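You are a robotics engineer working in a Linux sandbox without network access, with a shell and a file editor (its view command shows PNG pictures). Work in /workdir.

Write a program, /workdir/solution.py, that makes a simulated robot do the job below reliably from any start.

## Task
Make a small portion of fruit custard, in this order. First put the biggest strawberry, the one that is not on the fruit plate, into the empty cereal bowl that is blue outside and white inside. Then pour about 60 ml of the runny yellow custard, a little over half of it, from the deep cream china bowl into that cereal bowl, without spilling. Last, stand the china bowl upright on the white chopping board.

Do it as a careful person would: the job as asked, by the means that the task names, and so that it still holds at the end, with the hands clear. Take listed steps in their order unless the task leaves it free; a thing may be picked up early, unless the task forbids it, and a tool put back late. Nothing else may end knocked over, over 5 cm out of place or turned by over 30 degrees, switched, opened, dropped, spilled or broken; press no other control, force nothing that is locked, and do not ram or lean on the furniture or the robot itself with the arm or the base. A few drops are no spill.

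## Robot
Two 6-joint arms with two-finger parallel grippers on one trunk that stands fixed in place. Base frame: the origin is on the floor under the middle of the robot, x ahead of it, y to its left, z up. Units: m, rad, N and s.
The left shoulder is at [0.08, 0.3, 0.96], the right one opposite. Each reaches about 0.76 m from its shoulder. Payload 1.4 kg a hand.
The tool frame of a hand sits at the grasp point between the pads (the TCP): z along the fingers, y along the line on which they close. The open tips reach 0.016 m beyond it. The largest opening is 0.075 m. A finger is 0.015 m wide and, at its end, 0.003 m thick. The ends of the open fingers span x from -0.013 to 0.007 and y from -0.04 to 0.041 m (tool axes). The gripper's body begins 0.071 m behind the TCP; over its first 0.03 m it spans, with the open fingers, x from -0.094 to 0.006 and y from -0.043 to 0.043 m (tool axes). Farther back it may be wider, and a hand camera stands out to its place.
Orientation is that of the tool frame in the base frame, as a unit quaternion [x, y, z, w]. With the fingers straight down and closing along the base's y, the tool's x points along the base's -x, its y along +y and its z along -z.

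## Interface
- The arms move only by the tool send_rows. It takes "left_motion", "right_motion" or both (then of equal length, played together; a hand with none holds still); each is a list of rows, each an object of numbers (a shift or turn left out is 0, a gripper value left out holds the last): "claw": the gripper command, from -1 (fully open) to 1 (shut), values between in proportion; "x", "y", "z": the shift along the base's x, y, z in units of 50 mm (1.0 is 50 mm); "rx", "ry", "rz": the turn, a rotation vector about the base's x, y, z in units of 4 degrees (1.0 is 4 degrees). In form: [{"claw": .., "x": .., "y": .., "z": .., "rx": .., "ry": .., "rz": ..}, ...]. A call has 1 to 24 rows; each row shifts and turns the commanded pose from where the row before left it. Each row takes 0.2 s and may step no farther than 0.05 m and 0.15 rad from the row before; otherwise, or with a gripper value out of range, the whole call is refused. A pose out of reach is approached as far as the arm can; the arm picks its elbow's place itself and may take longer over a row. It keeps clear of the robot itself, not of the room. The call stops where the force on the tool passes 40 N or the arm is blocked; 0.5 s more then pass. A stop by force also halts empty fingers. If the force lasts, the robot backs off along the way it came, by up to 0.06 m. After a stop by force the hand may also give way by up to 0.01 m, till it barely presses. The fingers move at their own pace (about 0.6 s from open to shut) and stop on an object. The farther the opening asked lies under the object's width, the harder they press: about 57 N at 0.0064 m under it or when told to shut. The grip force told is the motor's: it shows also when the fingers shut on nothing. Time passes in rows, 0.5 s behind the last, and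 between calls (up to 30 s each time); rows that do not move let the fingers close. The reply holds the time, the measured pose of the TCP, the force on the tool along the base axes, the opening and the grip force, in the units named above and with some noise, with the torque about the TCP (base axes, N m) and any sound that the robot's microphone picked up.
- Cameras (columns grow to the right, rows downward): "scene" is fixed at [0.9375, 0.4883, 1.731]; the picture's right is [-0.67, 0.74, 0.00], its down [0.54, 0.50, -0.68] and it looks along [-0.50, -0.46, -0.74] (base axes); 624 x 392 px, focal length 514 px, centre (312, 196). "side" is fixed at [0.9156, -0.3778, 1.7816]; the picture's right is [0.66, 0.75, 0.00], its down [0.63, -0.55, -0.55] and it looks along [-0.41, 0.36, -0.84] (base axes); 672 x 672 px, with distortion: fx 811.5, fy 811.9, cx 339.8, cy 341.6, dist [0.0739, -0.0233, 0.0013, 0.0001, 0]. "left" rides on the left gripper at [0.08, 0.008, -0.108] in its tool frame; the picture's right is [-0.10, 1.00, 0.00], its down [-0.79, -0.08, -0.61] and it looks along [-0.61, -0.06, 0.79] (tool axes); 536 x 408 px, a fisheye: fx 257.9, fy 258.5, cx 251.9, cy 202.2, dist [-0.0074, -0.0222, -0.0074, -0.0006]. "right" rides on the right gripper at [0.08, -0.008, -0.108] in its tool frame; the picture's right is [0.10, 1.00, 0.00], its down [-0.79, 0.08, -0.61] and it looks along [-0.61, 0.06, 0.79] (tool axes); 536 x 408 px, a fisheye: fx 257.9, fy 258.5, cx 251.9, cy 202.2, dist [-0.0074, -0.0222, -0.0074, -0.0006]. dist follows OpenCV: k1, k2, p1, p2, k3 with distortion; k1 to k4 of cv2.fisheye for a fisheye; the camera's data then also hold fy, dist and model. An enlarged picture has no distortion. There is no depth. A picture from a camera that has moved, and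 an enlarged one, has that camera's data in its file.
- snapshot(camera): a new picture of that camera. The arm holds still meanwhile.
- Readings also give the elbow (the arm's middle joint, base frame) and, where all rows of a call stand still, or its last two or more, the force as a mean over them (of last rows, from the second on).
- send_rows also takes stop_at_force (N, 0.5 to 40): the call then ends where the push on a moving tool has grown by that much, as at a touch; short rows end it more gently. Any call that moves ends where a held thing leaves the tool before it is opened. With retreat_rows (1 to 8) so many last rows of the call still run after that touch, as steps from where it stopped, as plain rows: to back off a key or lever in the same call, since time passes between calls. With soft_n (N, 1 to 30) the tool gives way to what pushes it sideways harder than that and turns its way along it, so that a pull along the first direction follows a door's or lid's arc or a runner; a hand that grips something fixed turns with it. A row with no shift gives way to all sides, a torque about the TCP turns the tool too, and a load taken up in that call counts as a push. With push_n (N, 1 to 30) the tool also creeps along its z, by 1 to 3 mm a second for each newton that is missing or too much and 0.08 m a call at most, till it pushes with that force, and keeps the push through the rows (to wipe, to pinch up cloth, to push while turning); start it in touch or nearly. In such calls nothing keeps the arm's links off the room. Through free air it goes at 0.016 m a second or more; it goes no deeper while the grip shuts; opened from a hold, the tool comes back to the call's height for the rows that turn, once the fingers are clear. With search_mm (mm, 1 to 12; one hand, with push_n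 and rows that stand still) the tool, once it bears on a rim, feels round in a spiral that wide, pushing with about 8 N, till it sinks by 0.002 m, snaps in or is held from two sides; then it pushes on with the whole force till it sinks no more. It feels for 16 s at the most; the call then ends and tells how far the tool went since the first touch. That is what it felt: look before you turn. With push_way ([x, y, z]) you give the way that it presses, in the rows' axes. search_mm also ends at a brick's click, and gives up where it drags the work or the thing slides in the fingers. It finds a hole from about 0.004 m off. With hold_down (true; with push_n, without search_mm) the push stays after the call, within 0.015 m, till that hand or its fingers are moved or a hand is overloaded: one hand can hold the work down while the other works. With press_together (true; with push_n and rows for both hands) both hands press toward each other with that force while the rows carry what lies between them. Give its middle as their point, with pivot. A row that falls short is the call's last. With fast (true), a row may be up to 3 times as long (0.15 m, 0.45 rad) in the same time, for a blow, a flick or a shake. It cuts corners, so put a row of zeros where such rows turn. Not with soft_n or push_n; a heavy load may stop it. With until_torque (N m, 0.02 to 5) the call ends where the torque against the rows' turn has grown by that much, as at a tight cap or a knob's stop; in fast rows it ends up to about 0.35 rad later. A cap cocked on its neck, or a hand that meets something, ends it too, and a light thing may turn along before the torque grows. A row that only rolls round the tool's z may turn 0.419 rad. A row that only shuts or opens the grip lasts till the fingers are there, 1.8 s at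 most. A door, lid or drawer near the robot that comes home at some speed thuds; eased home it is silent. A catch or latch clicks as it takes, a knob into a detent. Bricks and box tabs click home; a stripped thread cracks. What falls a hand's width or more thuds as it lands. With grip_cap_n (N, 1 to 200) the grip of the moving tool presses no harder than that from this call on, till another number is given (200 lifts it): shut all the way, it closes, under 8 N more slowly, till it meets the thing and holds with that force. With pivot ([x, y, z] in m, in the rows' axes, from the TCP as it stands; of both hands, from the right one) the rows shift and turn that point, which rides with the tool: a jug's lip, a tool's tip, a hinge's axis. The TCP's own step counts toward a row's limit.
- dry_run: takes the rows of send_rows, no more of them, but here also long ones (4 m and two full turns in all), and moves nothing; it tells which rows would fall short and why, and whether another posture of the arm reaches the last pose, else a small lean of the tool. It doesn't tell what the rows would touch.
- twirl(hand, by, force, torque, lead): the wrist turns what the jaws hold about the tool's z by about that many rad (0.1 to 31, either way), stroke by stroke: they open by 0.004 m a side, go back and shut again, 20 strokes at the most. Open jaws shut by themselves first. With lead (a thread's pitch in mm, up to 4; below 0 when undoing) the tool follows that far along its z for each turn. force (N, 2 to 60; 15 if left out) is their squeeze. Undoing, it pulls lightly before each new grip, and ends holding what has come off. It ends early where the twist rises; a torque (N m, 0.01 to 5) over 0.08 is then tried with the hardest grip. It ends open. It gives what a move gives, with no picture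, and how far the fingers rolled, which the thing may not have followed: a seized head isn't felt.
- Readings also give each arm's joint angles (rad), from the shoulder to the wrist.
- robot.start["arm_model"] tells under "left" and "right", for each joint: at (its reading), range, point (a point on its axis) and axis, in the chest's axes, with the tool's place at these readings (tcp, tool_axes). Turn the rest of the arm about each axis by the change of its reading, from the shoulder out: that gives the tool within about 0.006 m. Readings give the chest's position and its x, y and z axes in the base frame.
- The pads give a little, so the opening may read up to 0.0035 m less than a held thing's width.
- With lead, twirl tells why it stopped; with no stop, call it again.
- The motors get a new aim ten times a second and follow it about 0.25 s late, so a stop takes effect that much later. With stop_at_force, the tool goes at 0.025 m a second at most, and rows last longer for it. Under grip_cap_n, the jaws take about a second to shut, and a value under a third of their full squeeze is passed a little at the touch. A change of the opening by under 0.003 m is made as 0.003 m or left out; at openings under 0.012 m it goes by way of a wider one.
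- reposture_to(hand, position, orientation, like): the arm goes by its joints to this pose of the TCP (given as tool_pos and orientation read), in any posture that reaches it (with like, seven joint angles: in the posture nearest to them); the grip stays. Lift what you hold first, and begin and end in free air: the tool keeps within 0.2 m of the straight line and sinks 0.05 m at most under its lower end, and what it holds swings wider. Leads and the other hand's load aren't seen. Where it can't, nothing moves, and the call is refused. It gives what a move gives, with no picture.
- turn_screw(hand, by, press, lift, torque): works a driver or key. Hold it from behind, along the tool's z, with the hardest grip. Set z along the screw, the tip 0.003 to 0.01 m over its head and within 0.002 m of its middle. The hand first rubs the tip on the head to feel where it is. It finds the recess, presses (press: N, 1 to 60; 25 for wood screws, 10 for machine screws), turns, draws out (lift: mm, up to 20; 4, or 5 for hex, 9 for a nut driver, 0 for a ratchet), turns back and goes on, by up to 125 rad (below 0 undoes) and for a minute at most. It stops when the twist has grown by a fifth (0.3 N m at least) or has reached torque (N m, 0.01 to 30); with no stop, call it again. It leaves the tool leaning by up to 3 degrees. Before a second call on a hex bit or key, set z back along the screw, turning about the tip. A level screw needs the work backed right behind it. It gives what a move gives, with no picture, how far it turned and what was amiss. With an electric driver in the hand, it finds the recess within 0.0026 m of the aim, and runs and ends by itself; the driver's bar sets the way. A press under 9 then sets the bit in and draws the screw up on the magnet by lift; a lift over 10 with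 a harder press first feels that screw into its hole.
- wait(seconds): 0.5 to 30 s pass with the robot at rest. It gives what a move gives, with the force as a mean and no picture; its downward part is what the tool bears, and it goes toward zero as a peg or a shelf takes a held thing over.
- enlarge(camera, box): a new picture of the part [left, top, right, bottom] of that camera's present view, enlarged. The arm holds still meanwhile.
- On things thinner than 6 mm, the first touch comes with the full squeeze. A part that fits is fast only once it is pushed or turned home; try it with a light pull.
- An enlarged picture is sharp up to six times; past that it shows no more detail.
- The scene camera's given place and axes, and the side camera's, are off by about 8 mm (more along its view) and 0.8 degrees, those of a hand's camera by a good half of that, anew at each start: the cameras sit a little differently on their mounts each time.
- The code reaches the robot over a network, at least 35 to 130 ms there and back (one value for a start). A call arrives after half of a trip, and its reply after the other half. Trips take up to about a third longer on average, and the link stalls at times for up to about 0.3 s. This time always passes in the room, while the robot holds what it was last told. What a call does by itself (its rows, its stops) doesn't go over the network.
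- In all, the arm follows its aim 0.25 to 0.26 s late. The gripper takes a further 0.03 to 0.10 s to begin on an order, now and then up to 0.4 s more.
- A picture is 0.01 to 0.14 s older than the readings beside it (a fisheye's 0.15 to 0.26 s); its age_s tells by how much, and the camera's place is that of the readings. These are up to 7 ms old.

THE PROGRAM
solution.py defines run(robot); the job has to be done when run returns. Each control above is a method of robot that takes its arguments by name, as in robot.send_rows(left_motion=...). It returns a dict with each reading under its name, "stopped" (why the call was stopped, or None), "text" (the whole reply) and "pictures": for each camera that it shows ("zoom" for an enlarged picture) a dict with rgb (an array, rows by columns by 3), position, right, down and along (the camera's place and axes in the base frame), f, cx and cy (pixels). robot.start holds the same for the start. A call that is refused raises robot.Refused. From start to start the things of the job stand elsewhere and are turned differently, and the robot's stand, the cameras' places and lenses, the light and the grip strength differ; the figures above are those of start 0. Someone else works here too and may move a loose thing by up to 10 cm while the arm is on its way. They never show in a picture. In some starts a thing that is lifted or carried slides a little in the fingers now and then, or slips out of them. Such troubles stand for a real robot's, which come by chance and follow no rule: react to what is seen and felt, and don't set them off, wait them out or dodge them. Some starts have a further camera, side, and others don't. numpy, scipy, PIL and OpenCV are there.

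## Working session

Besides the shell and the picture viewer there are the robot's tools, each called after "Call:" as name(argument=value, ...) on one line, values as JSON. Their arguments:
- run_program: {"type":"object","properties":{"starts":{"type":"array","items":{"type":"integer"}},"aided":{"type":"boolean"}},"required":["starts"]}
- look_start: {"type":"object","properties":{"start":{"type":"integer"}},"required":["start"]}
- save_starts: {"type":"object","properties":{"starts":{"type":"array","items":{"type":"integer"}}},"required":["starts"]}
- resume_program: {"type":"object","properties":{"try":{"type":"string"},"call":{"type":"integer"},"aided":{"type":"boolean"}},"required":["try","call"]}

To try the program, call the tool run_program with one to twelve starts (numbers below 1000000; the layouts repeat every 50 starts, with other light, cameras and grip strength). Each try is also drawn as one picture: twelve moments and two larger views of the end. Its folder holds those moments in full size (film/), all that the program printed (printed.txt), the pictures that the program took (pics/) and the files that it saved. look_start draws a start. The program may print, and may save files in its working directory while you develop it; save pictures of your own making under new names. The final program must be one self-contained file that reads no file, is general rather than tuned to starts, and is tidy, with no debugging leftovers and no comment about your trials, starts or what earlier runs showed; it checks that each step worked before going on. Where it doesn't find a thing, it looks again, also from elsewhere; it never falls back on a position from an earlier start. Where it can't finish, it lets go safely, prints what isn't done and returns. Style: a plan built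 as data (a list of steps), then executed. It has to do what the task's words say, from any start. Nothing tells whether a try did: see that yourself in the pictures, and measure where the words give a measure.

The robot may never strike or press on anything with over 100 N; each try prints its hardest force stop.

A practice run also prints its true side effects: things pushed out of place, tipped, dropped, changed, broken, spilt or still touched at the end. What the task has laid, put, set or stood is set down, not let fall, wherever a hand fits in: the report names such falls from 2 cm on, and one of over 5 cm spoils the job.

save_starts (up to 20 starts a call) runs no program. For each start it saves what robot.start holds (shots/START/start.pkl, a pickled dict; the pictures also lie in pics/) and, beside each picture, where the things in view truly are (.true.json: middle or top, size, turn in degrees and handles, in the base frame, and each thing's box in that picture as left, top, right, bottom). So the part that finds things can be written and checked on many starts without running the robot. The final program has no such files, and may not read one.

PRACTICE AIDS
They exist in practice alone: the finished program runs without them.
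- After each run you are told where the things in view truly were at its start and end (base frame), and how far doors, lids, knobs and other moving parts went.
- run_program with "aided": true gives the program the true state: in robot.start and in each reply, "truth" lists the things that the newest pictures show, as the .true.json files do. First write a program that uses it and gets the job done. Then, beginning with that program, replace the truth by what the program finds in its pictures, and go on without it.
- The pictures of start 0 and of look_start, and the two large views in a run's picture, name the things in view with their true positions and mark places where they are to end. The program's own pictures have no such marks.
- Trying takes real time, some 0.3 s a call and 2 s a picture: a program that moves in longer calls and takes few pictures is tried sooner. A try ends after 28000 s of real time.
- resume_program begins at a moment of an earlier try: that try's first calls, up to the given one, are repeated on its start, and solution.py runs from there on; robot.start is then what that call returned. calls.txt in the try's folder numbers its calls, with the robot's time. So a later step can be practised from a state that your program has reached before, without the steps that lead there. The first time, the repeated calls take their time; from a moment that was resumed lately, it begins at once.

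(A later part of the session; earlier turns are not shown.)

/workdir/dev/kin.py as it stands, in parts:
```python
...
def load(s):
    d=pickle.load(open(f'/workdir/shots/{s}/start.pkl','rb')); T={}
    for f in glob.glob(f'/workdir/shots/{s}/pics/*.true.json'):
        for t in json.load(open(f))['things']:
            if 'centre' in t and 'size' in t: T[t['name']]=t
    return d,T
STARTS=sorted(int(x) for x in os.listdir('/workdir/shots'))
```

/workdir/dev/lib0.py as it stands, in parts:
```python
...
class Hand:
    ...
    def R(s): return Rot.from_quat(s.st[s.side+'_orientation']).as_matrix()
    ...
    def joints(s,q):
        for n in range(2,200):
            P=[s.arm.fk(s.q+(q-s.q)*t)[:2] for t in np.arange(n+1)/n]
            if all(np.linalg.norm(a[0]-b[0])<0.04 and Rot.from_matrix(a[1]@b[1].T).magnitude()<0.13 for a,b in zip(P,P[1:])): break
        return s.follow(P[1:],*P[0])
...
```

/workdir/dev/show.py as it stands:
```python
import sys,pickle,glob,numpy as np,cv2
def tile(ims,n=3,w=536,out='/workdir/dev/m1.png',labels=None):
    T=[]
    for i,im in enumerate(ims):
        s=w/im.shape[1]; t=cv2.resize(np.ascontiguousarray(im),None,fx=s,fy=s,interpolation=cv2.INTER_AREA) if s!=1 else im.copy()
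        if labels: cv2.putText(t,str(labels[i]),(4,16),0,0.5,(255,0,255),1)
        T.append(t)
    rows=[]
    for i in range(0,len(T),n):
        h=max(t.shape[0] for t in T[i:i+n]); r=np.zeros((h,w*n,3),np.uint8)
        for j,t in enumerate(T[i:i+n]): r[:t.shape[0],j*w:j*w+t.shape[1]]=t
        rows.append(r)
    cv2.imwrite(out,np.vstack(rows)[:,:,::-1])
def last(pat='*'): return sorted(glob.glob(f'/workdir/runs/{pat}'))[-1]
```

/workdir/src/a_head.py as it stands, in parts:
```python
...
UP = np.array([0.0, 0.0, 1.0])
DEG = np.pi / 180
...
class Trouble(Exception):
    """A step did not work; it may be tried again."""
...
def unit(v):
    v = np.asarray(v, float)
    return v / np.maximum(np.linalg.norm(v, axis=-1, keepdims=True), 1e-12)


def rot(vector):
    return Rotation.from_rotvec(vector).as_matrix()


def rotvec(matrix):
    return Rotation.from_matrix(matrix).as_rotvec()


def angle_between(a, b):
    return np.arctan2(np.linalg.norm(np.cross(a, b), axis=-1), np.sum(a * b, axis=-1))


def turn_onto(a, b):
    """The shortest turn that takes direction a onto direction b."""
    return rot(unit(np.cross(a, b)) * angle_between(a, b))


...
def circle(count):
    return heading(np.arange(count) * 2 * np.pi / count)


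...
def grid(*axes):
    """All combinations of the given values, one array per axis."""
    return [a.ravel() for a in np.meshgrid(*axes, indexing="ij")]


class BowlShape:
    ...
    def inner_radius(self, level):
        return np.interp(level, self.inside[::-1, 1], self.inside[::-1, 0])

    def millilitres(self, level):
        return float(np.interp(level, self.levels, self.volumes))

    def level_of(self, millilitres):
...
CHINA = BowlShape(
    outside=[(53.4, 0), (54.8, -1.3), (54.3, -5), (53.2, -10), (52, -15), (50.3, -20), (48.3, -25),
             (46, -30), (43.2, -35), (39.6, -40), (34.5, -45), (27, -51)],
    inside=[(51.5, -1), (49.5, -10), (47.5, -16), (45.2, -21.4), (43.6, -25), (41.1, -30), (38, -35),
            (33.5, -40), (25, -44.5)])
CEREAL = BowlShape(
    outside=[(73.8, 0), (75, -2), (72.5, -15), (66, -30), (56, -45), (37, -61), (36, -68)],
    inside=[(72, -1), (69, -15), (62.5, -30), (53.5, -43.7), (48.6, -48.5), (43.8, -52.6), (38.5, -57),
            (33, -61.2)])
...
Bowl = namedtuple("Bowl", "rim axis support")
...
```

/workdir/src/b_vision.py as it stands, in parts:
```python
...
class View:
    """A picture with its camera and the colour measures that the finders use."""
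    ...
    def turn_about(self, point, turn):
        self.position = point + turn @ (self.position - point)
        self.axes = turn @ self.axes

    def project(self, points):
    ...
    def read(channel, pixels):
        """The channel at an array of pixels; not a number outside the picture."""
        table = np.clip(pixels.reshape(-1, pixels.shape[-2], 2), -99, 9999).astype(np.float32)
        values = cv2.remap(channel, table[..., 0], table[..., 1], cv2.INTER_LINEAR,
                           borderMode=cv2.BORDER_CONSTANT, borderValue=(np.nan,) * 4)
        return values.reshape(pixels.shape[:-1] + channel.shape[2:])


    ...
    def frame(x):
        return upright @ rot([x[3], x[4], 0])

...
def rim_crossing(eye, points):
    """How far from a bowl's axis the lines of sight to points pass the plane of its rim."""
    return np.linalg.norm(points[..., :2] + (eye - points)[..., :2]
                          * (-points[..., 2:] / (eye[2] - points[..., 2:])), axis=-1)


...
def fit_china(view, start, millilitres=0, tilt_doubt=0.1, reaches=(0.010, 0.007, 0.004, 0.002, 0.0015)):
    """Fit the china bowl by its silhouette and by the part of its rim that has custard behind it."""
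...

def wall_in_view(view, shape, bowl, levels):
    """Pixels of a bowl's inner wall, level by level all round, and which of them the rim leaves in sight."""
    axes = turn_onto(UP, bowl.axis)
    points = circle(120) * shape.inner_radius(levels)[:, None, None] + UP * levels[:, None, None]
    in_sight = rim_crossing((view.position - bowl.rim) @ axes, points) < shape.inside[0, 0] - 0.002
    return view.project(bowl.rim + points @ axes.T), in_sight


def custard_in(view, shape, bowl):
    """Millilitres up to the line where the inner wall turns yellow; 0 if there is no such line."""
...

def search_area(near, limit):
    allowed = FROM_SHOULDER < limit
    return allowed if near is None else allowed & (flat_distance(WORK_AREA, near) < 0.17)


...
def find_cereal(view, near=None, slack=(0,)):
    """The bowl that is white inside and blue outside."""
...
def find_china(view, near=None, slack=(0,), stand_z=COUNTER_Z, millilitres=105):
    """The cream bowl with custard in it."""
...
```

```bash
cd /workdir/dev; cat > t9.py <<'EOF'
exec(open('../src/a_head.py').read()+open('../src/b_vision.py').read())
import pickle
from show import tile
Z=pickle.load(open('../runs/007_start0/zooms.pkl','rb'))
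f=lambda a:'none' if a is None else ' '.join('%5.1f'%(1000*x) for x in a)
def grasp(alpha,beta=np.radians(13),depth=0.005):
    n=np.array([1,0,0.]);t=np.array([0,1,0.])
    w=-np.cos(beta)*UP+np.sin(beta)*n; nn=np.cos(beta)*n+np.sin(beta)*UP
    z=np.cos(alpha)*w+np.sin(alpha)*t; x=np.cross(nn,z)
    return np.array([-0.0532,0,0.0])+depth*w, np.c_[x,nn,z]
gp,gR=grasp(np.radians(-56)); print('nominal',f(-gR.T@gp),(gR.T@UP).round(3))
ims=[]
for o in Z:
    v=View(o['right']); p,R=o['p'],o['R']
    if o['tag']=='end': continue
    if o['tag']=='pre':
        b=find_china(v,near=p,slack=(-0.02,0,0.02))
    else:
        b=fit_china(v,Bowl(p-R@gR.T@gp,R@gR.T@UP,0),0,0.3,(0.014,0.010,0.007,0.004,0.002,0.0015))
    print(o['tag'],b and (f(R.T@(b.rim-p)),(R.T@b.axis).round(3),'%.2f'%b.support,f(b.rim),'%.1f'%(angle_between(b.axis,UP)/DEG)),[(t['centre'],t.get('tilt')) for t in o['truth'] if 'china' in t['name']])
    im=o['right']['rgb'].copy()
    if b:
        for u in v.project(b.rim+CHINA.skin[::3]@turn_onto(UP,b.axis).T): cv2.circle(im,tuple(np.round(u).astype(int)),0,(255,0,255),-1)
    if o['tag'] in('pre','at','lift','over','t38','back'): ims.append(im)
tile(ims,n=3)
EOF
python t9.py
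```

```text
nominal   5.8  51.8   3.9 [-0.808  0.225 -0.545]
pre (' 58.7  36.7  29.0', array([-0.806,  0.276, -0.523]), '0.82', '548.2 -326.5 950.2', '2.8') [([0.555, -0.327, 0.926], 0)]
at (' 10.4  53.9   1.1', array([-0.8  ,  0.297, -0.521]), '0.72', '550.8 -322.9 948.2', '4.3') [([0.555, -0.327, 0.926], 0)]
shut (' 10.2  51.2   1.4', array([-0.798,  0.302, -0.522]), '0.73', '551.2 -323.9 948.6', '4.1') [([0.555, -0.328, 0.926], 0)]
lift (' 10.0  51.0  -0.3', array([-0.768,  0.3  , -0.566]), '0.72', '542.7 -324.0 953.8', '5.4') [([0.547, -0.328, 0.927], 4)]
over (' 16.4  51.4  -5.3', array([-0.771,  0.326, -0.547]), '0.68', '677.3 -133.8 1040.9', '6.5') [([0.692, -0.141, 1.015], 3)]
t15 (' 10.6  51.5   2.8', array([-0.793,  0.32 , -0.519]), '0.68', '687.0 -122.3 1022.5', '18.3') [([0.696, -0.132, 0.997], 16)]
t22 (' 10.6  51.0  -2.3', array([-0.76 ,  0.306, -0.574]), '0.63', '679.0 -125.9 1030.4', '27.4') [([0.695, -0.138, 1.005], 24)]
t26 (' 10.2  51.4   1.6', array([-0.782,  0.316, -0.537]), '0.65', '682.4 -124.6 1036.4', '30.6') [([0.696, -0.138, 1.014], 28)]
t30 ('  9.3  50.8  -1.8', array([-0.753,  0.3  , -0.585]), '0.78', '679.7 -124.3 1042.3', '35.7') [([0.697, -0.139, 1.019], 32)]
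t34 ('  9.2  50.8  -1.6', array([-0.754,  0.298, -0.586]), '0.75', '678.8 -120.9 1044.1', '40.1') [([0.698, -0.137, 1.023], 37)]
t38 ('  9.2  51.0  -1.9', array([-0.753,  0.292, -0.59 ]), '0.72', '675.7 -121.0 1042.2', '43.8') [([0.696, -0.138, 1.023], 41)]
t42 ('  9.6  51.3  -3.7', array([-0.743,  0.289, -0.604]), '0.66', '673.4 -117.6 1047.3', '48.3') [([0.696, -0.136, 1.031], 45)]
t46 ('  9.1  51.5  -1.2', array([-0.761,  0.284, -0.583]), '0.67', '673.3 -117.4 1046.8', '51.3') [([0.694, -0.137, 1.032], 49)]
t50 ('  9.0  50.9  -3.1', array([-0.75 ,  0.285, -0.597]), '0.70', '670.6 -114.2 1052.7', '55.9') [([0.694, -0.135, 1.041], 53)]
t54 ('  9.0  51.3  -1.2', array([-0.761,  0.278, -0.586]), '0.67', '670.3 -112.7 1047.2', '58.8') [([0.692, -0.135, 1.037], 57)]
t58 ('  9.4  50.9  -0.4', array([-0.775,  0.282, -0.565]), '0.69', '669.1 -110.5 1045.1', '62.0') [([0.691, -0.132, 1.038], 61)]
t64 ('  8.7  49.3  -4.7', array([-0.747,  0.258, -0.612]), '0.71', '662.8 -109.6 1049.6', '69.0') [([0.69, -0.132, 1.046], 67)]
back (' 10.7  51.1   0.3', array([-0.779,  0.306, -0.548]), '0.73', '677.1 -127.2 1033.7', '6.3') [([0.684, -0.13, 1.007], 3)]
```

View /workdir/dev/m1.png

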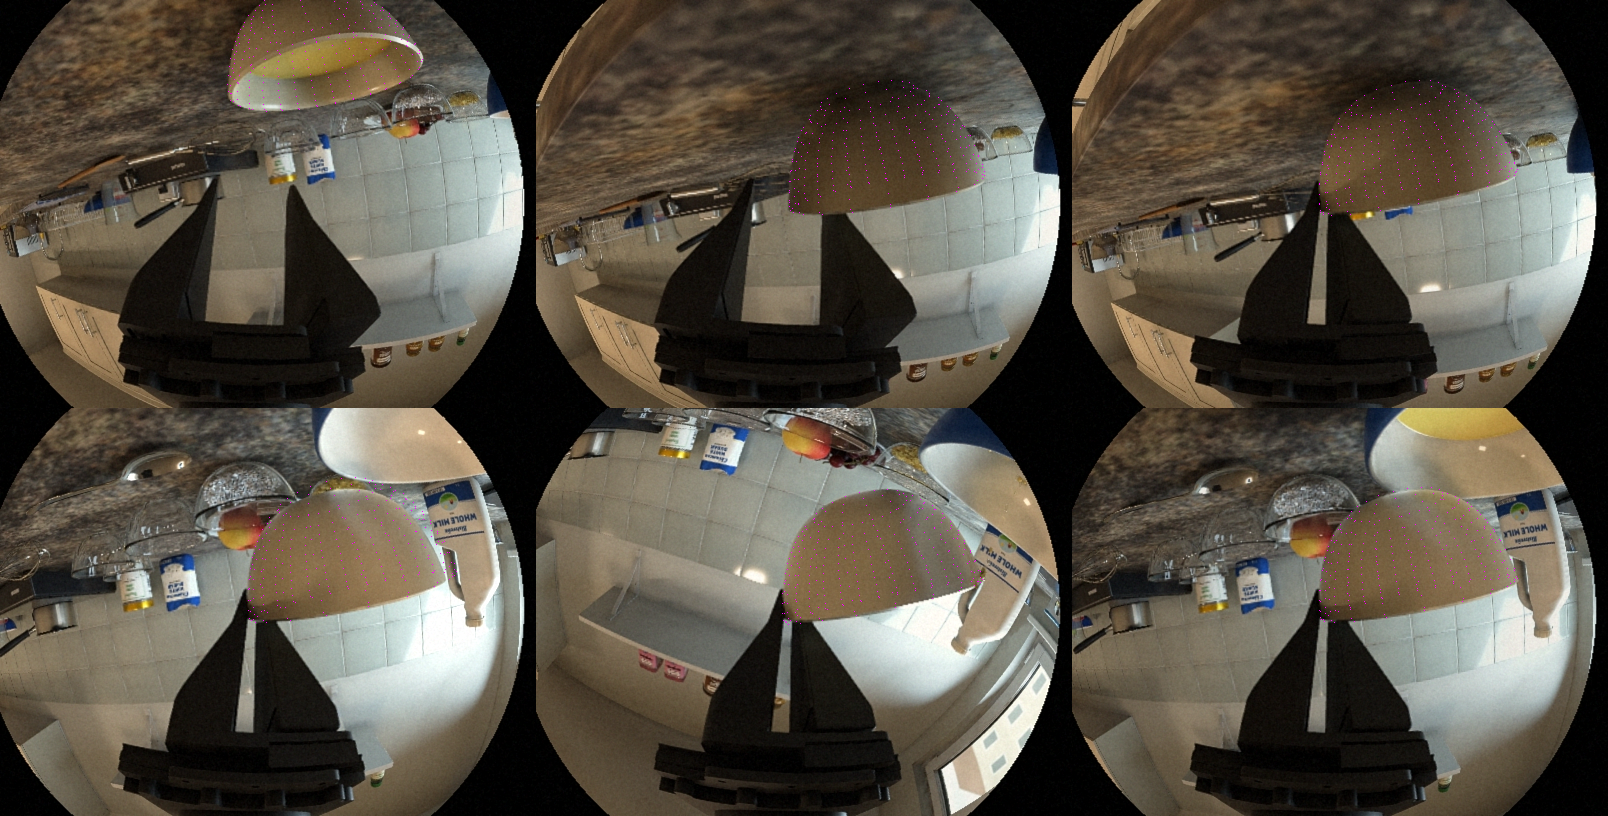

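```bash
cd /workdir/dev; python t5.py; python - <<'EOF'
from kin import *
d,T=load(0); m=d['arm_model']['right']
for k in m: print(k,np.round(m[k],3).tolist())
print(np.round(d['arm_model']['left']['axis'],2).tolist(), d['arm_model']['left']['range'])
print([k for k in d]); print({k:v for k,v in d['pictures']['right'].items() if k!='rgb'})
Z=pickle.load(open('../runs/007_start0/zooms.pkl','rb')); print({k:(v if k!='rgb' else v.shape) for k,v in Z[5]['left'].items()})
for n,t in T.items(): print(n,t['centre'],t['size'])
EOF
```

```text
right 0 [182.60112996 165.63729407] [6.43214568 5.59619686] [ 0.0081 -0.039   0.0122]
right 1 [318.221927   177.03464498] [5.77188491 5.31152617] [0.0044 0.039  0.0186]
[135.62079704  11.39735091] [4.42853594 1.1059702 ]
left 0 [182.40578271 177.71845096] [4.42165054 4.42216506] [ 0.0075 -0.039   0.0136]
left 1 [318.9762175  166.34213689] [5.51220075 4.67809381] [0.0055 0.039  0.0168]
[136.57043479 -11.37631407] [5.34215221 1.07540842]
at [-0.004, 0.466, 0.0, 1.63, 1.045, 1.577, -0.005]
range [[-2.583, 3.019], [-1.536, 2.059], [0.0, 0.0], [0.035, 3.054], [-1.536, 1.536], [0.035, 3.107], [-2.059, 2.059]]
point [[0.06, -0.3, -0.041], [0.08, -0.3, 0.0], [0.08, -0.3, 0.0], [0.199, -0.3, 0.236], [0.441, -0.302, 0.165], [0.48, -0.302, 0.091], [0.441, -0.302, 0.056]]
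axis [[0.0, 0.0, 1.0], [0.004, 1.0, 0.0], [0.0, 0.0, 0.0], [0.004, 1.0, 0.0], [0.004, 1.0, 0.0], [-1.0, 0.004, -0.001], [0.001, -0.006, -1.0]]Traceback (most recent call last):
  File "<stdin>", line 3, in <module>
    return _wrapfunc(a, 'round', decimals=decimals, out=out)
    return _wrapit(obj, method, *args, **kwds)
    result = getattr(arr, method)(*args, **kwds)
numpy._core._exceptions._UFuncOutputCastingError: Cannot cast ufunc 'multiply' output from dtype('float64') to dtype('bool') with casting rule 'same_kind'
```

```bash
cd /workdir/dev; python - <<'EOF'
from kin import *
d,T=load(0); m=d['arm_model']['right']
for k in list(m)[4:]: print(k,m[k])
print(np.round(d['arm_model']['left']['axis'],2).tolist(), d['arm_model']['left']['range'])
print([k for k in d]); print({k:v for k,v in d['pictures']['right'].items() if k!='rgb'})
Z=pickle.load(open('../runs/007_start0/zooms.pkl','rb')); print({k:(v if k!='rgb' else v.shape) for k,v in Z[5]['left'].items()})
for n,t in T.items(): print(n,t['centre'],t['size'])
EOF
cat ../runs/007_start0/calls.txt | head -20; ls ../runs/007_start0
```

```text
slides [False, False, False, False, False, False, False]
tcp [0.3968, -0.3027, -0.0755]
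tool_axes [[-1.0, -0.0014, -0.0006], [-0.0014, 1.0, -0.0063], [0.0006, -0.0063, -1.0]]
[[0.0, 0.0, -1.0], [0.01, 1.0, 0.0], [0.0, 0.0, 0.0], [0.01, 1.0, 0.0], [0.01, 1.0, 0.0], [1.0, -0.01, 0.01], [-0.01, -0.01, 1.0]] [[-2.58309, 3.01942], [-1.53589, 2.05949], [0.0, 0.0], [0.03491, 3.05433], [-1.53589, 1.53589], [0.03491, 3.10669], [-2.05949, 2.05949]]
['stopped', 'text', 'time_s', 'left_tool_pos', 'left_orientation', 'left_wrist_force', 'left_ft_torque', 'left_width', 'left_gripper_force', 'left_joint angles', 'left_elbow', 'right_tool_pos', 'right_orientation', 'right_wrist_force', 'right_ft_torque', 'right_width', 'right_gripper_force', 'right_joint angles', 'right_elbow', 'chest position', 'chest axes', 'pictures', 'arm_model']
{'position': array([ 0.3165, -0.3095,  0.9926]), 'right': array([-0.0992,  0.9951, -0.0068]), 'down': array([0.7868, 0.0826, 0.6116]), 'along': array([ 0.6091,  0.0553, -0.7912]), 'f': 257.9, 'cx': 251.9, 'cy': 202.2, 'fy': 258.5, 'dist': array([-0.0074, -0.0222, -0.0074, -0.0006]), 'model': 'fisheye', 'age_s': 0.23}
{'position': array([0.5433, 0.1303, 1.2049]), 'right': array([ 0.3253, -0.7535,  0.5713]), 'down': array([-0.9451, -0.2402,  0.2214]), 'along': array([-0.0295, -0.612 , -0.7903]), 'f': 584.0, 'cx': 115.8, 'cy': 519.0, 'age_s': 0.252, 'rgb': (536, 536, 3)}
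big strawberry [0.505, -0.17, 0.918] [0.039, 0.038, 0.035]
cereal bowl [0.646, -0.075, 0.934] [0.15, 0.148, 0.068]
deep china bowl [0.555, -0.327, 0.926] [0.11, 0.108, 0.051]
chopping board [0.566, 0.301, 0.906] [0.3, 0.2, 0.012]
spoon [0.732, -0.315, 0.909] [0.189, 0.039, 0.018]
glass sugar bowl [0.82, -0.188, 0.926] [0.111, 0.109, 0.053]
1 2.5 s send_rows
2 4.4 s send_rows
3 9.3 s send_rows
4 9.4 s snapshot
5 11.8 s send_rows
6 12.8 s send_rows
7 13.9 s send_rows
8 15.0 s wait
9 15.0 s snapshot
10 15.2 s enlarge
11 15.3 s enlarge
12 15.3 s enlarge
13 16.4 s wait
14 18.2 s send_rows
15 19.0 s send_rows
16 20.1 s wait
17 20.1 s snapshot
18 20.2 s enlarge
19 20.2 s enlarge
20 20.3 s enlarge
calls.txt
film
film.png
pics
printed.txt
solution.py
zooms.pkl
```

```bash
cd /workdir; cat >> src/b_vision.py <<'EOF'


def fingertip_pixel(view, guess, outward, slant):
    """The tip of a dark finger that rises from the picture's lower edge, searched around guess."""
    pixels = np.stack(np.meshgrid(*[np.arange(-25, 25.1, 0.5)] * 2), axis=-1) + guess
    share = np.linspace(0, 1, 8)[:, None]
    edges = [(np.zeros((4, 2)), [0, -1]),
             ([-3 * outward, 4] + share * [30 * slant, 30], [-outward, 0]),
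             ([2 * outward, 1] + share * [18 * outward + 26 * slant, 25], [0.8 * outward, -0.6])]
    light = view.log.mean(axis=-1)
    contrast = sum(np.clip(view.read(light, pixels + point + 2 * np.array(normal))
                           - view.read(light, pixels + point - 2 * np.array(normal)), -1, 0.5)
                   for points, normal in edges for point in points)
    return pixels[np.unravel_index(np.nanargmax(contrast), contrast.shape)]


def camera_offset(view, position, axes):
    """How far a hand camera sits from its stated place (tool axes), told by the open fingertips."""
    tips = position + np.array([[0.0064, -0.039, 0.0153], [0.0064, 0.039, 0.0153]]) @ axes.T
    slant = -axes[:, 0] @ view.axes[:, 0]
    seen = [fingertip_pixel(view, guess, outward, slant) for guess, outward in zip(view.project(tips), (-1, 1))]
    fit = least_squares(lambda shift: np.append(view.project(tips - axes @ shift) - seen, shift / 0.005),
                        np.zeros(3), x_scale=0.001)
    return fit.x if np.abs(fit.fun).max() < 3.5 else np.zeros(3)
EOF
cat > src/c_arm.py <<'EOF'


# ---------------------------------------------------------------- arms

JOINTS = [0, 1, 3, 4, 5, 6]
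FINGERS_DOWN = np.diag([-1.0, 1.0, -1.0])
FULL_OPENING = 0.075


class Arm:
    """The kinematics of one arm, for many postures at once."""

    def __init__(self, start, side):
        model, chest = start["arm_model"][side], np.array(start["chest position"])
        self.zero = np.array(model["at"])[JOINTS]
        self.pivots = np.array(model["point"])[JOINTS] + chest
        self.axles = unit(np.array(model["axis"])[JOINTS])
        self.tcp = np.array(model["tcp"]) + chest
        self.tool = Rotation.from_matrix(np.array(model["tool_axes"]).T).as_matrix()
        # A margin on every joint, and a wide one before the elbow stretches out.
        self.low, self.high = (np.array(model["range"])[JOINTS] + [0.08, -0.08]).T
        self.low[2] = 0.3

    def bearing(self, points):
        offset = np.asarray(points) - self.pivots[0]
        return np.arctan2(offset[..., 1], offset[..., 0])

    def chain(self, postures):
        """Tool positions and axes, with each joint's pivot and axle."""
        turn, shift = np.tile(np.eye(3), (len(postures), 1, 1)), 0
        pivots, axles = [], []
        for pivot, axle, angles in zip(self.pivots, self.axles, (postures - self.zero).T):
            pivots.append(turn @ pivot + shift)
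            axles.append(turn @ axle)
            turn = turn @ rot(angles[:, None] * axle)
            shift = pivots[-1] - turn @ pivot
        return turn @ self.tcp + shift, turn @ self.tool, np.stack(pivots, 1), np.stack(axles, 1)

    def poses(self, postures):
        return self.chain(postures)[:2]

    def solve(self, positions, axes):
        """Postures for tool poses, and which of the poses they reach."""
        postures = np.tile([0, 0.6, 1.2, 0.5, 1.57, 0], (len(positions), 1))
        postures[:, 0] = self.bearing(positions) * self.axles[0, 2]
        for _ in range(25):
            tcp, tool, pivots, axles = self.chain(postures)
            miss = np.hstack([positions - tcp, 0.2 * rotvec(axes @ tool.transpose(0, 2, 1))])
            slopes = np.concatenate([np.cross(axles, tcp[:, None] - pivots), 0.2 * axles], axis=2)
            step = np.linalg.solve(slopes @ slopes.transpose(0, 2, 1) + 1e-4 * np.eye(6),
                                   slopes @ miss[..., None])[..., 0]
            step /= np.maximum(1, 2 * np.abs(step).max(axis=1, keepdims=True))
            postures = np.clip(postures + step, self.low, self.high)
        return postures, np.linalg.norm(miss, axis=1) < 0.001


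def hand_skin(opening):
    """Points on the fingers, the gripper's body, the camera and the wrist, in the tool's frame."""
    z, share, side, outer = grid(np.linspace(0.015, -0.065, 11), [0, 0.5, 1], [-1, 1], [0, 1])
    slanted = np.interp(z, [-0.06, -0.04, 0.015], [-0.09, -0.05, -0.007])
    thickness = np.interp(z, [-0.06, 0.015], [0.025, 0.003])
    fingers = np.column_stack([0.007 + share * (slanted - 0.007), side * (opening / 2 + outer * thickness), z])
    body = np.column_stack(grid(np.linspace(-0.094, 0.006, 6), np.linspace(-0.048, 0.048, 9), [-0.07, -0.10]))
    camera = np.column_stack(grid([0.074, 0.100], [-0.02, 0, 0.02], [-0.105, -0.131]))
    boom = np.linspace([0, 0, -0.128], [0.075, 0, -0.114], 8)
    wrist = np.concatenate([circle(12) * 0.04 + [-0.044, 0, z] for z in (-0.13, -0.17, -0.21, -0.25)])
    return np.concatenate([fingers, body, camera, boom, wrist])


def placed(points, positions, axes):
    """Points of the tool's frame at each of the poses."""
    return positions[:, None] + points @ axes.transpose(0, 2, 1)


class Hand:
    """One arm with its gripper and camera. Axes are the true ones: the readings put right by lean."""

    def __init__(self, robot, side, readings):
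        self.robot, self.side, self.readings = robot, side, readings
        self.arm = Arm(robot.start, side)
        self.lean = np.eye(3)
        self.holds = None
        self.rest = None
        self.camera = View(robot.start["pictures"][side])
        self.camera_offset = camera_offset(self.camera, self.position, self.axes)
        self.camera.position = self.axes.T @ (self.camera.position - self.position)
        self.camera.axes = self.axes.T @ self.camera.axes

    def reading(self, name):
        return self.readings[f"{self.side}_{name}"]

    @property
    def position(self):
        return np.array(self.reading("tool_pos"))

    @property
    def axes(self):
        return self.lean @ Rotation.from_quat(self.reading("orientation")).as_matrix()

    @property
    def posture(self):
        return np.array(self.reading("joint angles"))[JOINTS]

    def send(self, rows, **options):
        for first in range(0, len(rows), 24):
            reply = self.robot.send_rows(**{f"{self.side}_motion": rows[first:first + 24]}, **options)
            self.readings.update(reply)
            if reply["stopped"]:
                raise Trouble(f"the {self.side} arm was stopped: {reply['stopped']}")

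    def follow(self, positions, axes):
        """Step from each pose to the next, beginning where the hand is."""
        steps = np.hstack([np.diff(positions, axis=0) / 0.05,
                           rotvec(axes[1:] @ axes[:-1].transpose(0, 2, 1)) / (4 * DEG)])
        self.send([dict(zip(("x", "y", "z", "rx", "ry", "rz"), step)) for step in steps.tolist()])

    def glide(self, position, axes=None, step=0.02, turn=0.08):
        """Go in a straight line, by at most step (m) and turn (rad) in a row."""
        shift = position - self.position
        swing = np.zeros(3) if axes is None else rotvec(axes @ self.axes.T)
        rows = int(max(np.linalg.norm(shift) / step, np.linalg.norm(swing) / turn)) + 1
        share = np.linspace(0, 1, rows + 1)[:, None]
        self.follow(shift * share, rot(swing * share))

    def settle(self, position, axes, step=0.01, turn=0.05, tolerance=0.002):
        """Glide, then make up for what the soft joints leave undone."""
        for _ in range(5):
            self.glide(position, axes, step, turn)
            if (np.linalg.norm(position - self.position) < tolerance
                    and np.linalg.norm(rotvec(axes @ self.axes.T)) < 1.5 * DEG):
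                return
        if np.linalg.norm(position - self.position) > 0.012:
            raise Trouble(f"the {self.side} hand does not get to its place")

    def swing(self, posture):
        """Go to a posture by the joints."""
        for _ in range(3):
            positions, axes = self.arm.poses(np.linspace(self.posture, posture, 30))
            longest = max(np.linalg.norm(np.diff(positions, axis=0), axis=1).max() / 0.035,
                          np.linalg.norm(rotvec(axes[1:] @ axes[:-1].transpose(0, 2, 1)), axis=1).max() / 0.12)
            self.follow(*self.arm.poses(np.linspace(self.posture, posture, int(longest * 29) + 2)))
            if np.abs(self.posture - posture).max() < 0.2:
                return
        raise Trouble(f"the {self.side} arm does not get to its posture")

    def travel(self, position, axes):
        self.swing(self.arm.solve(position[None], (self.lean.T @ axes)[None])[0][0])

    def rise(self, height=1.0):
        """Go straight up until all of the hand is at least that high."""
        lowest = placed(hand_skin(FULL_OPENING), self.position[None], self.axes[None])[..., 2].min()
        if lowest < height - 0.01:
            self.glide(self.position + UP * (height - lowest))

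    def open(self, opening=FULL_OPENING):
        self.holds = None
        self.send([{"claw": 1 - 2 * opening / FULL_OPENING}])

    def shut(self, force):
        self.send([{"claw": 1.0}, {}, {}], grip_cap_n=force)

    def view_of(self, picture):
        view = View(picture)
        view.turn_about(self.position, self.lean)
        view.position = view.position + self.axes @ self.camera_offset
        return view

    def look(self):
        return self.view_of(self.robot.snapshot(camera=self.side)["pictures"][self.side])

    def look_closely(self, points):
        """An enlarged view of the given points."""
        pixels = self.camera.project((points - self.position) @ self.axes)
        return self.view_of(enlarged(self.robot, self.side, pixels, self.camera.size))

    def level_by(self, view, bowl):
        """Take a bowl that stands on the counter as the plumb line; gives where its rim then is."""
        turn = turn_onto(bowl.axis, UP)
        self.lean = turn @ self.lean
        view.turn_about(self.position, turn)
        return self.position + turn @ (bowl.rim - self.position)


def enlarged(robot, camera, pixels, size):
    low = np.clip(pixels.min(axis=0), 0, size - 40)
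    high = np.clip(pixels.max(axis=0), low + 40, size)
    return robot.enlarge(camera=camera, box=[int(v) for v in (*low, *high)])["pictures"]["zoom"]
EOF
cat > dev/t10.py <<'EOF'
exec(open('../src/a_head.py').read()+open('../src/b_vision.py').read()+open('../src/c_arm.py').read())
from kin import load,STARTS
import time
class R: pass
O=[]
for s in STARTS:
    d,T=load(s); r=R(); r.start=d; t=time.time()
    O.append([Hand(r,h,d).camera_offset*1000 for h in ('right','left')])
O=np.array(O); print(O.reshape(-1,6).round(1)); print(O.mean(0),O.std(0),time.time()-t)
EOF
cd dev; python t10.py
```

```text
[[ -0.2  -1.    8.8   4.2   1.6  -2.1]
 [  4.1   2.6  -8.2   6.3   3.7  -2.9]
 [ -2.2  -2.5   0.2   4.2  -0.1  -9.3]
 [ -2.8  -1.1  -4.5   1.2  -3.8   3.5]
 [ -8.    7.8   2.   -2.8   4.7   2.5]
 [  5.4   4.   -3.4  -4.   -4.    4.6]
 [  6.3  -6.1   1.4   3.8  -1.4  -8.3]
 [  0.6  -2.9   0.3   1.3  -3.   -1.3]
 [  4.   -1.9  -4.8   0.2   1.4  -0.3]
 [ -3.    3.6   5.4  -5.   -2.1   5.2]
 [  1.   -1.4   3.7  -3.5  -0.    3.7]
 [ -3.4  -1.9  -2.8   3.1   1.5  -1.4]
 [  6.3   4.4   0.6  -1.8  -3.    6.6]
 [  4.3  -5.3 -10.9  -4.5  -1.    0.6]
 [  2.4   3.3  -4.3  -1.6   2.5   0.5]
 [  3.2  -0.    2.1  -2.4  -0.5   7.9]
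 [  9.3  -3.2  -3.3  -1.6  -0.3   1.9]
 [ -3.2  -0.1   3.2  -4.6  -1.8  -2.5]
 [ -5.3   4.1  -0.3  -2.2   4.2  -7.5]
 [ -0.1   7.2  -0.6   2.8   0.1   2.4]
 [ -0.8  -4.5  -6.1   1.2   0.6  -1. ]
 [  0.9   6.6  -0.2  -0.7   0.5  -3.9]
 [ -3.9   0.6   3.3  -5.9   2.6   3.6]
 [ -2.7  -3.9   0.1  -5.    0.9   5.5]
 [  4.1   1.5   0.7   3.7   1.7  -3. ]
 [  4.7   4.8  -3.6   6.3  -1.7  -2.8]
 [ -5.2  -1.2   0.5   0.5   1.1  -1.2]
 [  2.3   1.   -4.7   2.5   6.1  -4.8]
 [  1.4  -1.3  -1.4  -7.7  -1.4   5. ]
 [ -4.5   0.3   1.3  -4.1   1.4   9.4]
 [  1.5   4.7   2.3   0.6  -6.7   3.5]
 [ -1.8  -1.6   3.8   1.    1.3  -2.9]
 [  2.3   3.1   4.3   0.2   0.5   4.4]
 [ -0.8  -0.1   0.2   9.1   0.4  -8.2]
 [ -1.   -0.9  -8.4   3.6   3.8  -1.4]
 [ -1.3  -3.3   1.6  -3.1   1.2   0.6]
 [  2.6   2.2  -0.9   7.8   3.9  -5.9]
 [  2.1   3.5  -2.6   1.8  -0.5   6.4]
 [ -0.6   2.5  -0.8   3.5   0.2  -0.8]]
[[ 0.44853192  0.60029903 -0.66295901]
 [ 0.21025121  0.37426654  0.16097536]] [[3.70262153 3.43380262 3.95388166]
 [3.95997668 2.560305   4.61521331]] 0.06112265586853027
```

```bash
cd /workdir/dev; python - <<'EOF'
p='../src/b_vision.py'; s=open(p).read()
a=s.index('def wall_in_view'); b=s.index('def search_area')
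s=s[:a]+'''def custard_in(view, shape, bowl, up):
    """Millilitres under the level line at which a bowl's inner wall turns yellow; None without such a line."""
    axes = turn_onto(UP, bowl.axis)
    wall = circle(120) * shape.inner_radius(shape.levels)[:, None, None] + UP * shape.levels[:, None, None]
    in_sight = rim_crossing((view.position - bowl.rim) @ axes, wall) < shape.inside[0, 0] - 0.003
    yellow = np.where(in_sight, view.read(view.yellow, view.project(bowl.rim + wall @ axes.T)), np.nan)
    height = wall @ (up @ axes)
    step = np.clip(yellow[:-12] - yellow[12:], -0.3, 0.3)
    usable = np.isfinite(step) & (height[12:] - height[:-12] > 0.0005)
    borders = np.arange(-0.07, 0, 0.0002)
    total, count = (np.histogram(height[6:-6][usable], borders, weights=w)[0] for w in (step[usable], None))
    line = total / np.maximum(count, 50)
    if line.max() < 0.04:
        return None
    weight = np.maximum(line - 0.6 * line.max(), 0) * (np.abs(np.arange(len(line)) - line.argmax()) <= 6)
    return shape.millilitres(np.average(borders[1:] - 0.0001, weights=weight), angle_between(bowl.axis, up))


'''+s[b:]
open(p,'w').write(s)
p='../src/a_head.py'; s=open(p).read()
s=s.replace('''    def millilitres(self, level):
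        return float(np.interp(level, self.levels, self.volumes))
''','''    def millilitres(self, level, tilt):
        """What the bowl holds, tilted, up to a level that is measured from the middle of its rim."""
        radii = self.inner_radius(self.levels)
        wet = np.clip((level - self.levels * np.cos(tilt)) / (radii * np.sin(tilt) + 1e-6), -1, 1)
        return np.sum(radii ** 2 * (np.arccos(-wet) + wet * np.sqrt(1 - wet ** 2))) * 0.0001 * 1e6
''')
open(p,'w').write(s)
p='../src/c_arm.py'; s=open(p).read()
s=s.replace('''        return self.lean @ Rotation.from_quat(self.reading("orientation")).as_matrix()''','''        return Rotation.from_quat(self.reading("orientation")).as_matrix() @ self.lean''')
s=s.replace('''(self.lean.T @ axes)[None]''','''(axes @ self.lean.T)[None]''')
s=s.replace('''view.turn_about(self.position, self.lean)''','''view.turn_about(self.position, self.axes @ self.lean @ self.axes.T)''')
s=s.replace('''        self.lean = turn @ self.lean
''','''        self.lean = self.lean @ self.axes.T @ turn @ self.axes
''')
open(p,'w').write(s)
EOF
cat > t11.py <<'EOF'
exec(open('../src/a_head.py').read()+open('../src/b_vision.py').read())
import pickle
from show import tile
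Z=pickle.load(open('../runs/007_start0/zooms.pkl','rb'))
f=lambda a:'none' if a is None else ' '.join('%5.1f'%(1000*x) for x in a)
g=lambda a:'none ' if a is None else '%5.1f'%a
grim=np.array([9.5,51,-1.5])/1000; gax=unit([-0.755,0.295,-0.585])
ims=[]
for o in Z[4:-1]:
  txt=o['tag']
  for cam in ('left','side','scene'):
    v=View(o[cam]); p,R=o['p'],o['R']
    c=find_cereal(v,near=np.array([0.646,-0.075,0.968]),slack=(-0.02,0,0.02))
    if c is None: txt+=' | no cereal'; continue
    off=c.rim-[0.646,-0.075,0.968]
    b=fit_china(v,Bowl(p+R@grim+off,R@gax,0),0,0.3,(0.02,0.014,0.010,0.007,0.004,0.002,0.0015))
    a1,a2=custard_in(v,CEREAL,c,c.axis),custard_in(v,CHINA,b,c.axis)
    txt+=' | C %.2f D %.2f tilt %4.1f rel %s ml %s + %s'%(c.support,b.support,angle_between(b.axis,c.axis)/DEG,f(turn_onto(c.axis,UP)@(b.rim-c.rim)),g(a1),g(a2))
    im=o[cam]['rgb'].copy()
    for u in v.project(b.rim+CHINA.skin[:72]@turn_onto(UP,b.axis).T): cv2.circle(im,tuple(np.round(u).astype(int)),1,(255,0,255),-1)
    for u in v.project(c.rim+CEREAL.skin[:72]@turn_onto(UP,c.axis).T): cv2.circle(im,tuple(np.round(u).astype(int)),1,(0,255,0),-1)
    if o['tag'] in('over','t22','t34','t42','t58','back') and cam=='left': ims.append(im)
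  print(txt,[t.get('tilt') for t in o['truth'] if 'china' in t['name']])
tile(ims,n=3)
EOF
python t11.py
```

```text
over | C 0.93 D 0.88 tilt  2.5 rel  48.5 -60.3  72.7 ml none  + 106.0 | no cereal | C 0.86 D 0.77 tilt  1.9 rel  48.1 -60.0  76.9 ml none  + 106.7 [3]
t15 | C 0.76 D 0.88 tilt 15.6 rel  47.7 -47.1  54.6 ml none  +  98.5 | no cereal | C 0.77 D 0.57 tilt 13.7 rel  44.8 -57.0  48.7 ml none  +  96.5 [16]
t22 | C 0.80 D 0.71 tilt 22.0 rel  44.6 -50.7  61.6 ml none  +  96.8 | no cereal | C 0.79 D 0.73 tilt 23.6 rel  44.9 -49.5  65.6 ml none  +  98.4 [24]
t26 | C 0.85 D 0.55 tilt 25.1 rel  44.1 -49.1  69.4 ml   5.0 +  91.6 | no cereal | C 0.81 D 0.78 tilt 28.5 rel  44.8 -47.5  73.7 ml   3.2 +  95.3 [28]
t30 | C 0.86 D 0.57 tilt 30.1 rel  44.7 -48.4  73.8 ml  13.7 +  73.8 | no cereal | C 0.82 D 0.78 tilt 32.3 rel  45.6 -46.2  79.3 ml  14.6 +  74.5 [32]
t34 | C 0.87 D 0.57 tilt 34.0 rel  43.6 -45.1  76.4 ml  36.7 +  54.6 | no cereal | C 0.82 D 0.80 tilt 37.0 rel  44.5 -43.1  81.4 ml  37.8 +  53.8 [37]
t38 | C 0.85 D 0.57 tilt 38.3 rel  41.1 -45.5  75.0 ml  50.2 +  42.1 | no cereal | C 0.83 D 0.82 tilt 40.5 rel  41.6 -44.4  79.1 ml  50.9 +  42.1 [41]
t42 | C 0.88 D 0.55 tilt 42.4 rel  40.7 -42.8  81.2 ml  64.0 +  31.2 | no cereal | C 0.84 D 0.78 tilt 44.8 rel  41.3 -41.1  86.0 ml  64.7 +  27.9 [45]
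t46 | C 0.87 D 0.54 tilt 47.0 rel  38.2 -43.3  81.3 ml  74.4 + none  | no cereal | C 0.83 D 0.72 tilt 48.7 rel  37.9 -43.7  83.6 ml  76.0 +  16.9 [49]
t50 | C 0.93 D 0.57 tilt 51.1 rel  36.9 -40.1  88.7 ml  93.8 + none  | no cereal | C 0.85 D 0.46 tilt 61.6 rel -14.1 -133.9 -24.2 ml  95.5 + none  [53]
t54 | C 0.88 D 0.53 tilt 53.3 rel  35.4 -39.8  83.4 ml  99.0 + none  | no cereal | C 0.83 D 0.54 tilt 66.1 rel -19.5 -140.8 -39.7 ml  99.8 + none  [57]
t58 | C 0.85 D 0.47 tilt 34.5 rel  37.7 -41.9  77.3 ml 103.3 +   5.0 | C 0.78 D 0.52 tilt 52.1 rel  72.3 -77.3 246.7 ml  97.2 +  20.7 | C 0.83 D 0.45 tilt 67.1 rel -14.0 -128.5 -30.0 ml 105.1 + none  [61]
t64 | C 0.88 D 0.56 tilt 64.4 rel  31.1 -36.1  87.9 ml 119.7 + none  | C 0.90 D 0.62 tilt 52.0 rel  78.2 -86.5 257.2 ml 119.7 +  20.8 | C 0.85 D 0.72 tilt 65.8 rel  28.3 -43.4  81.4 ml 122.5 + none  [67]
back | C 0.78 D 0.82 tilt  3.1 rel  39.3 -50.0  64.7 ml 107.8 + none  | no cereal | C 0.78 D 0.78 tilt  2.5 rel  39.5 -48.6  68.9 ml 110.5 +   3.3 [3]
```

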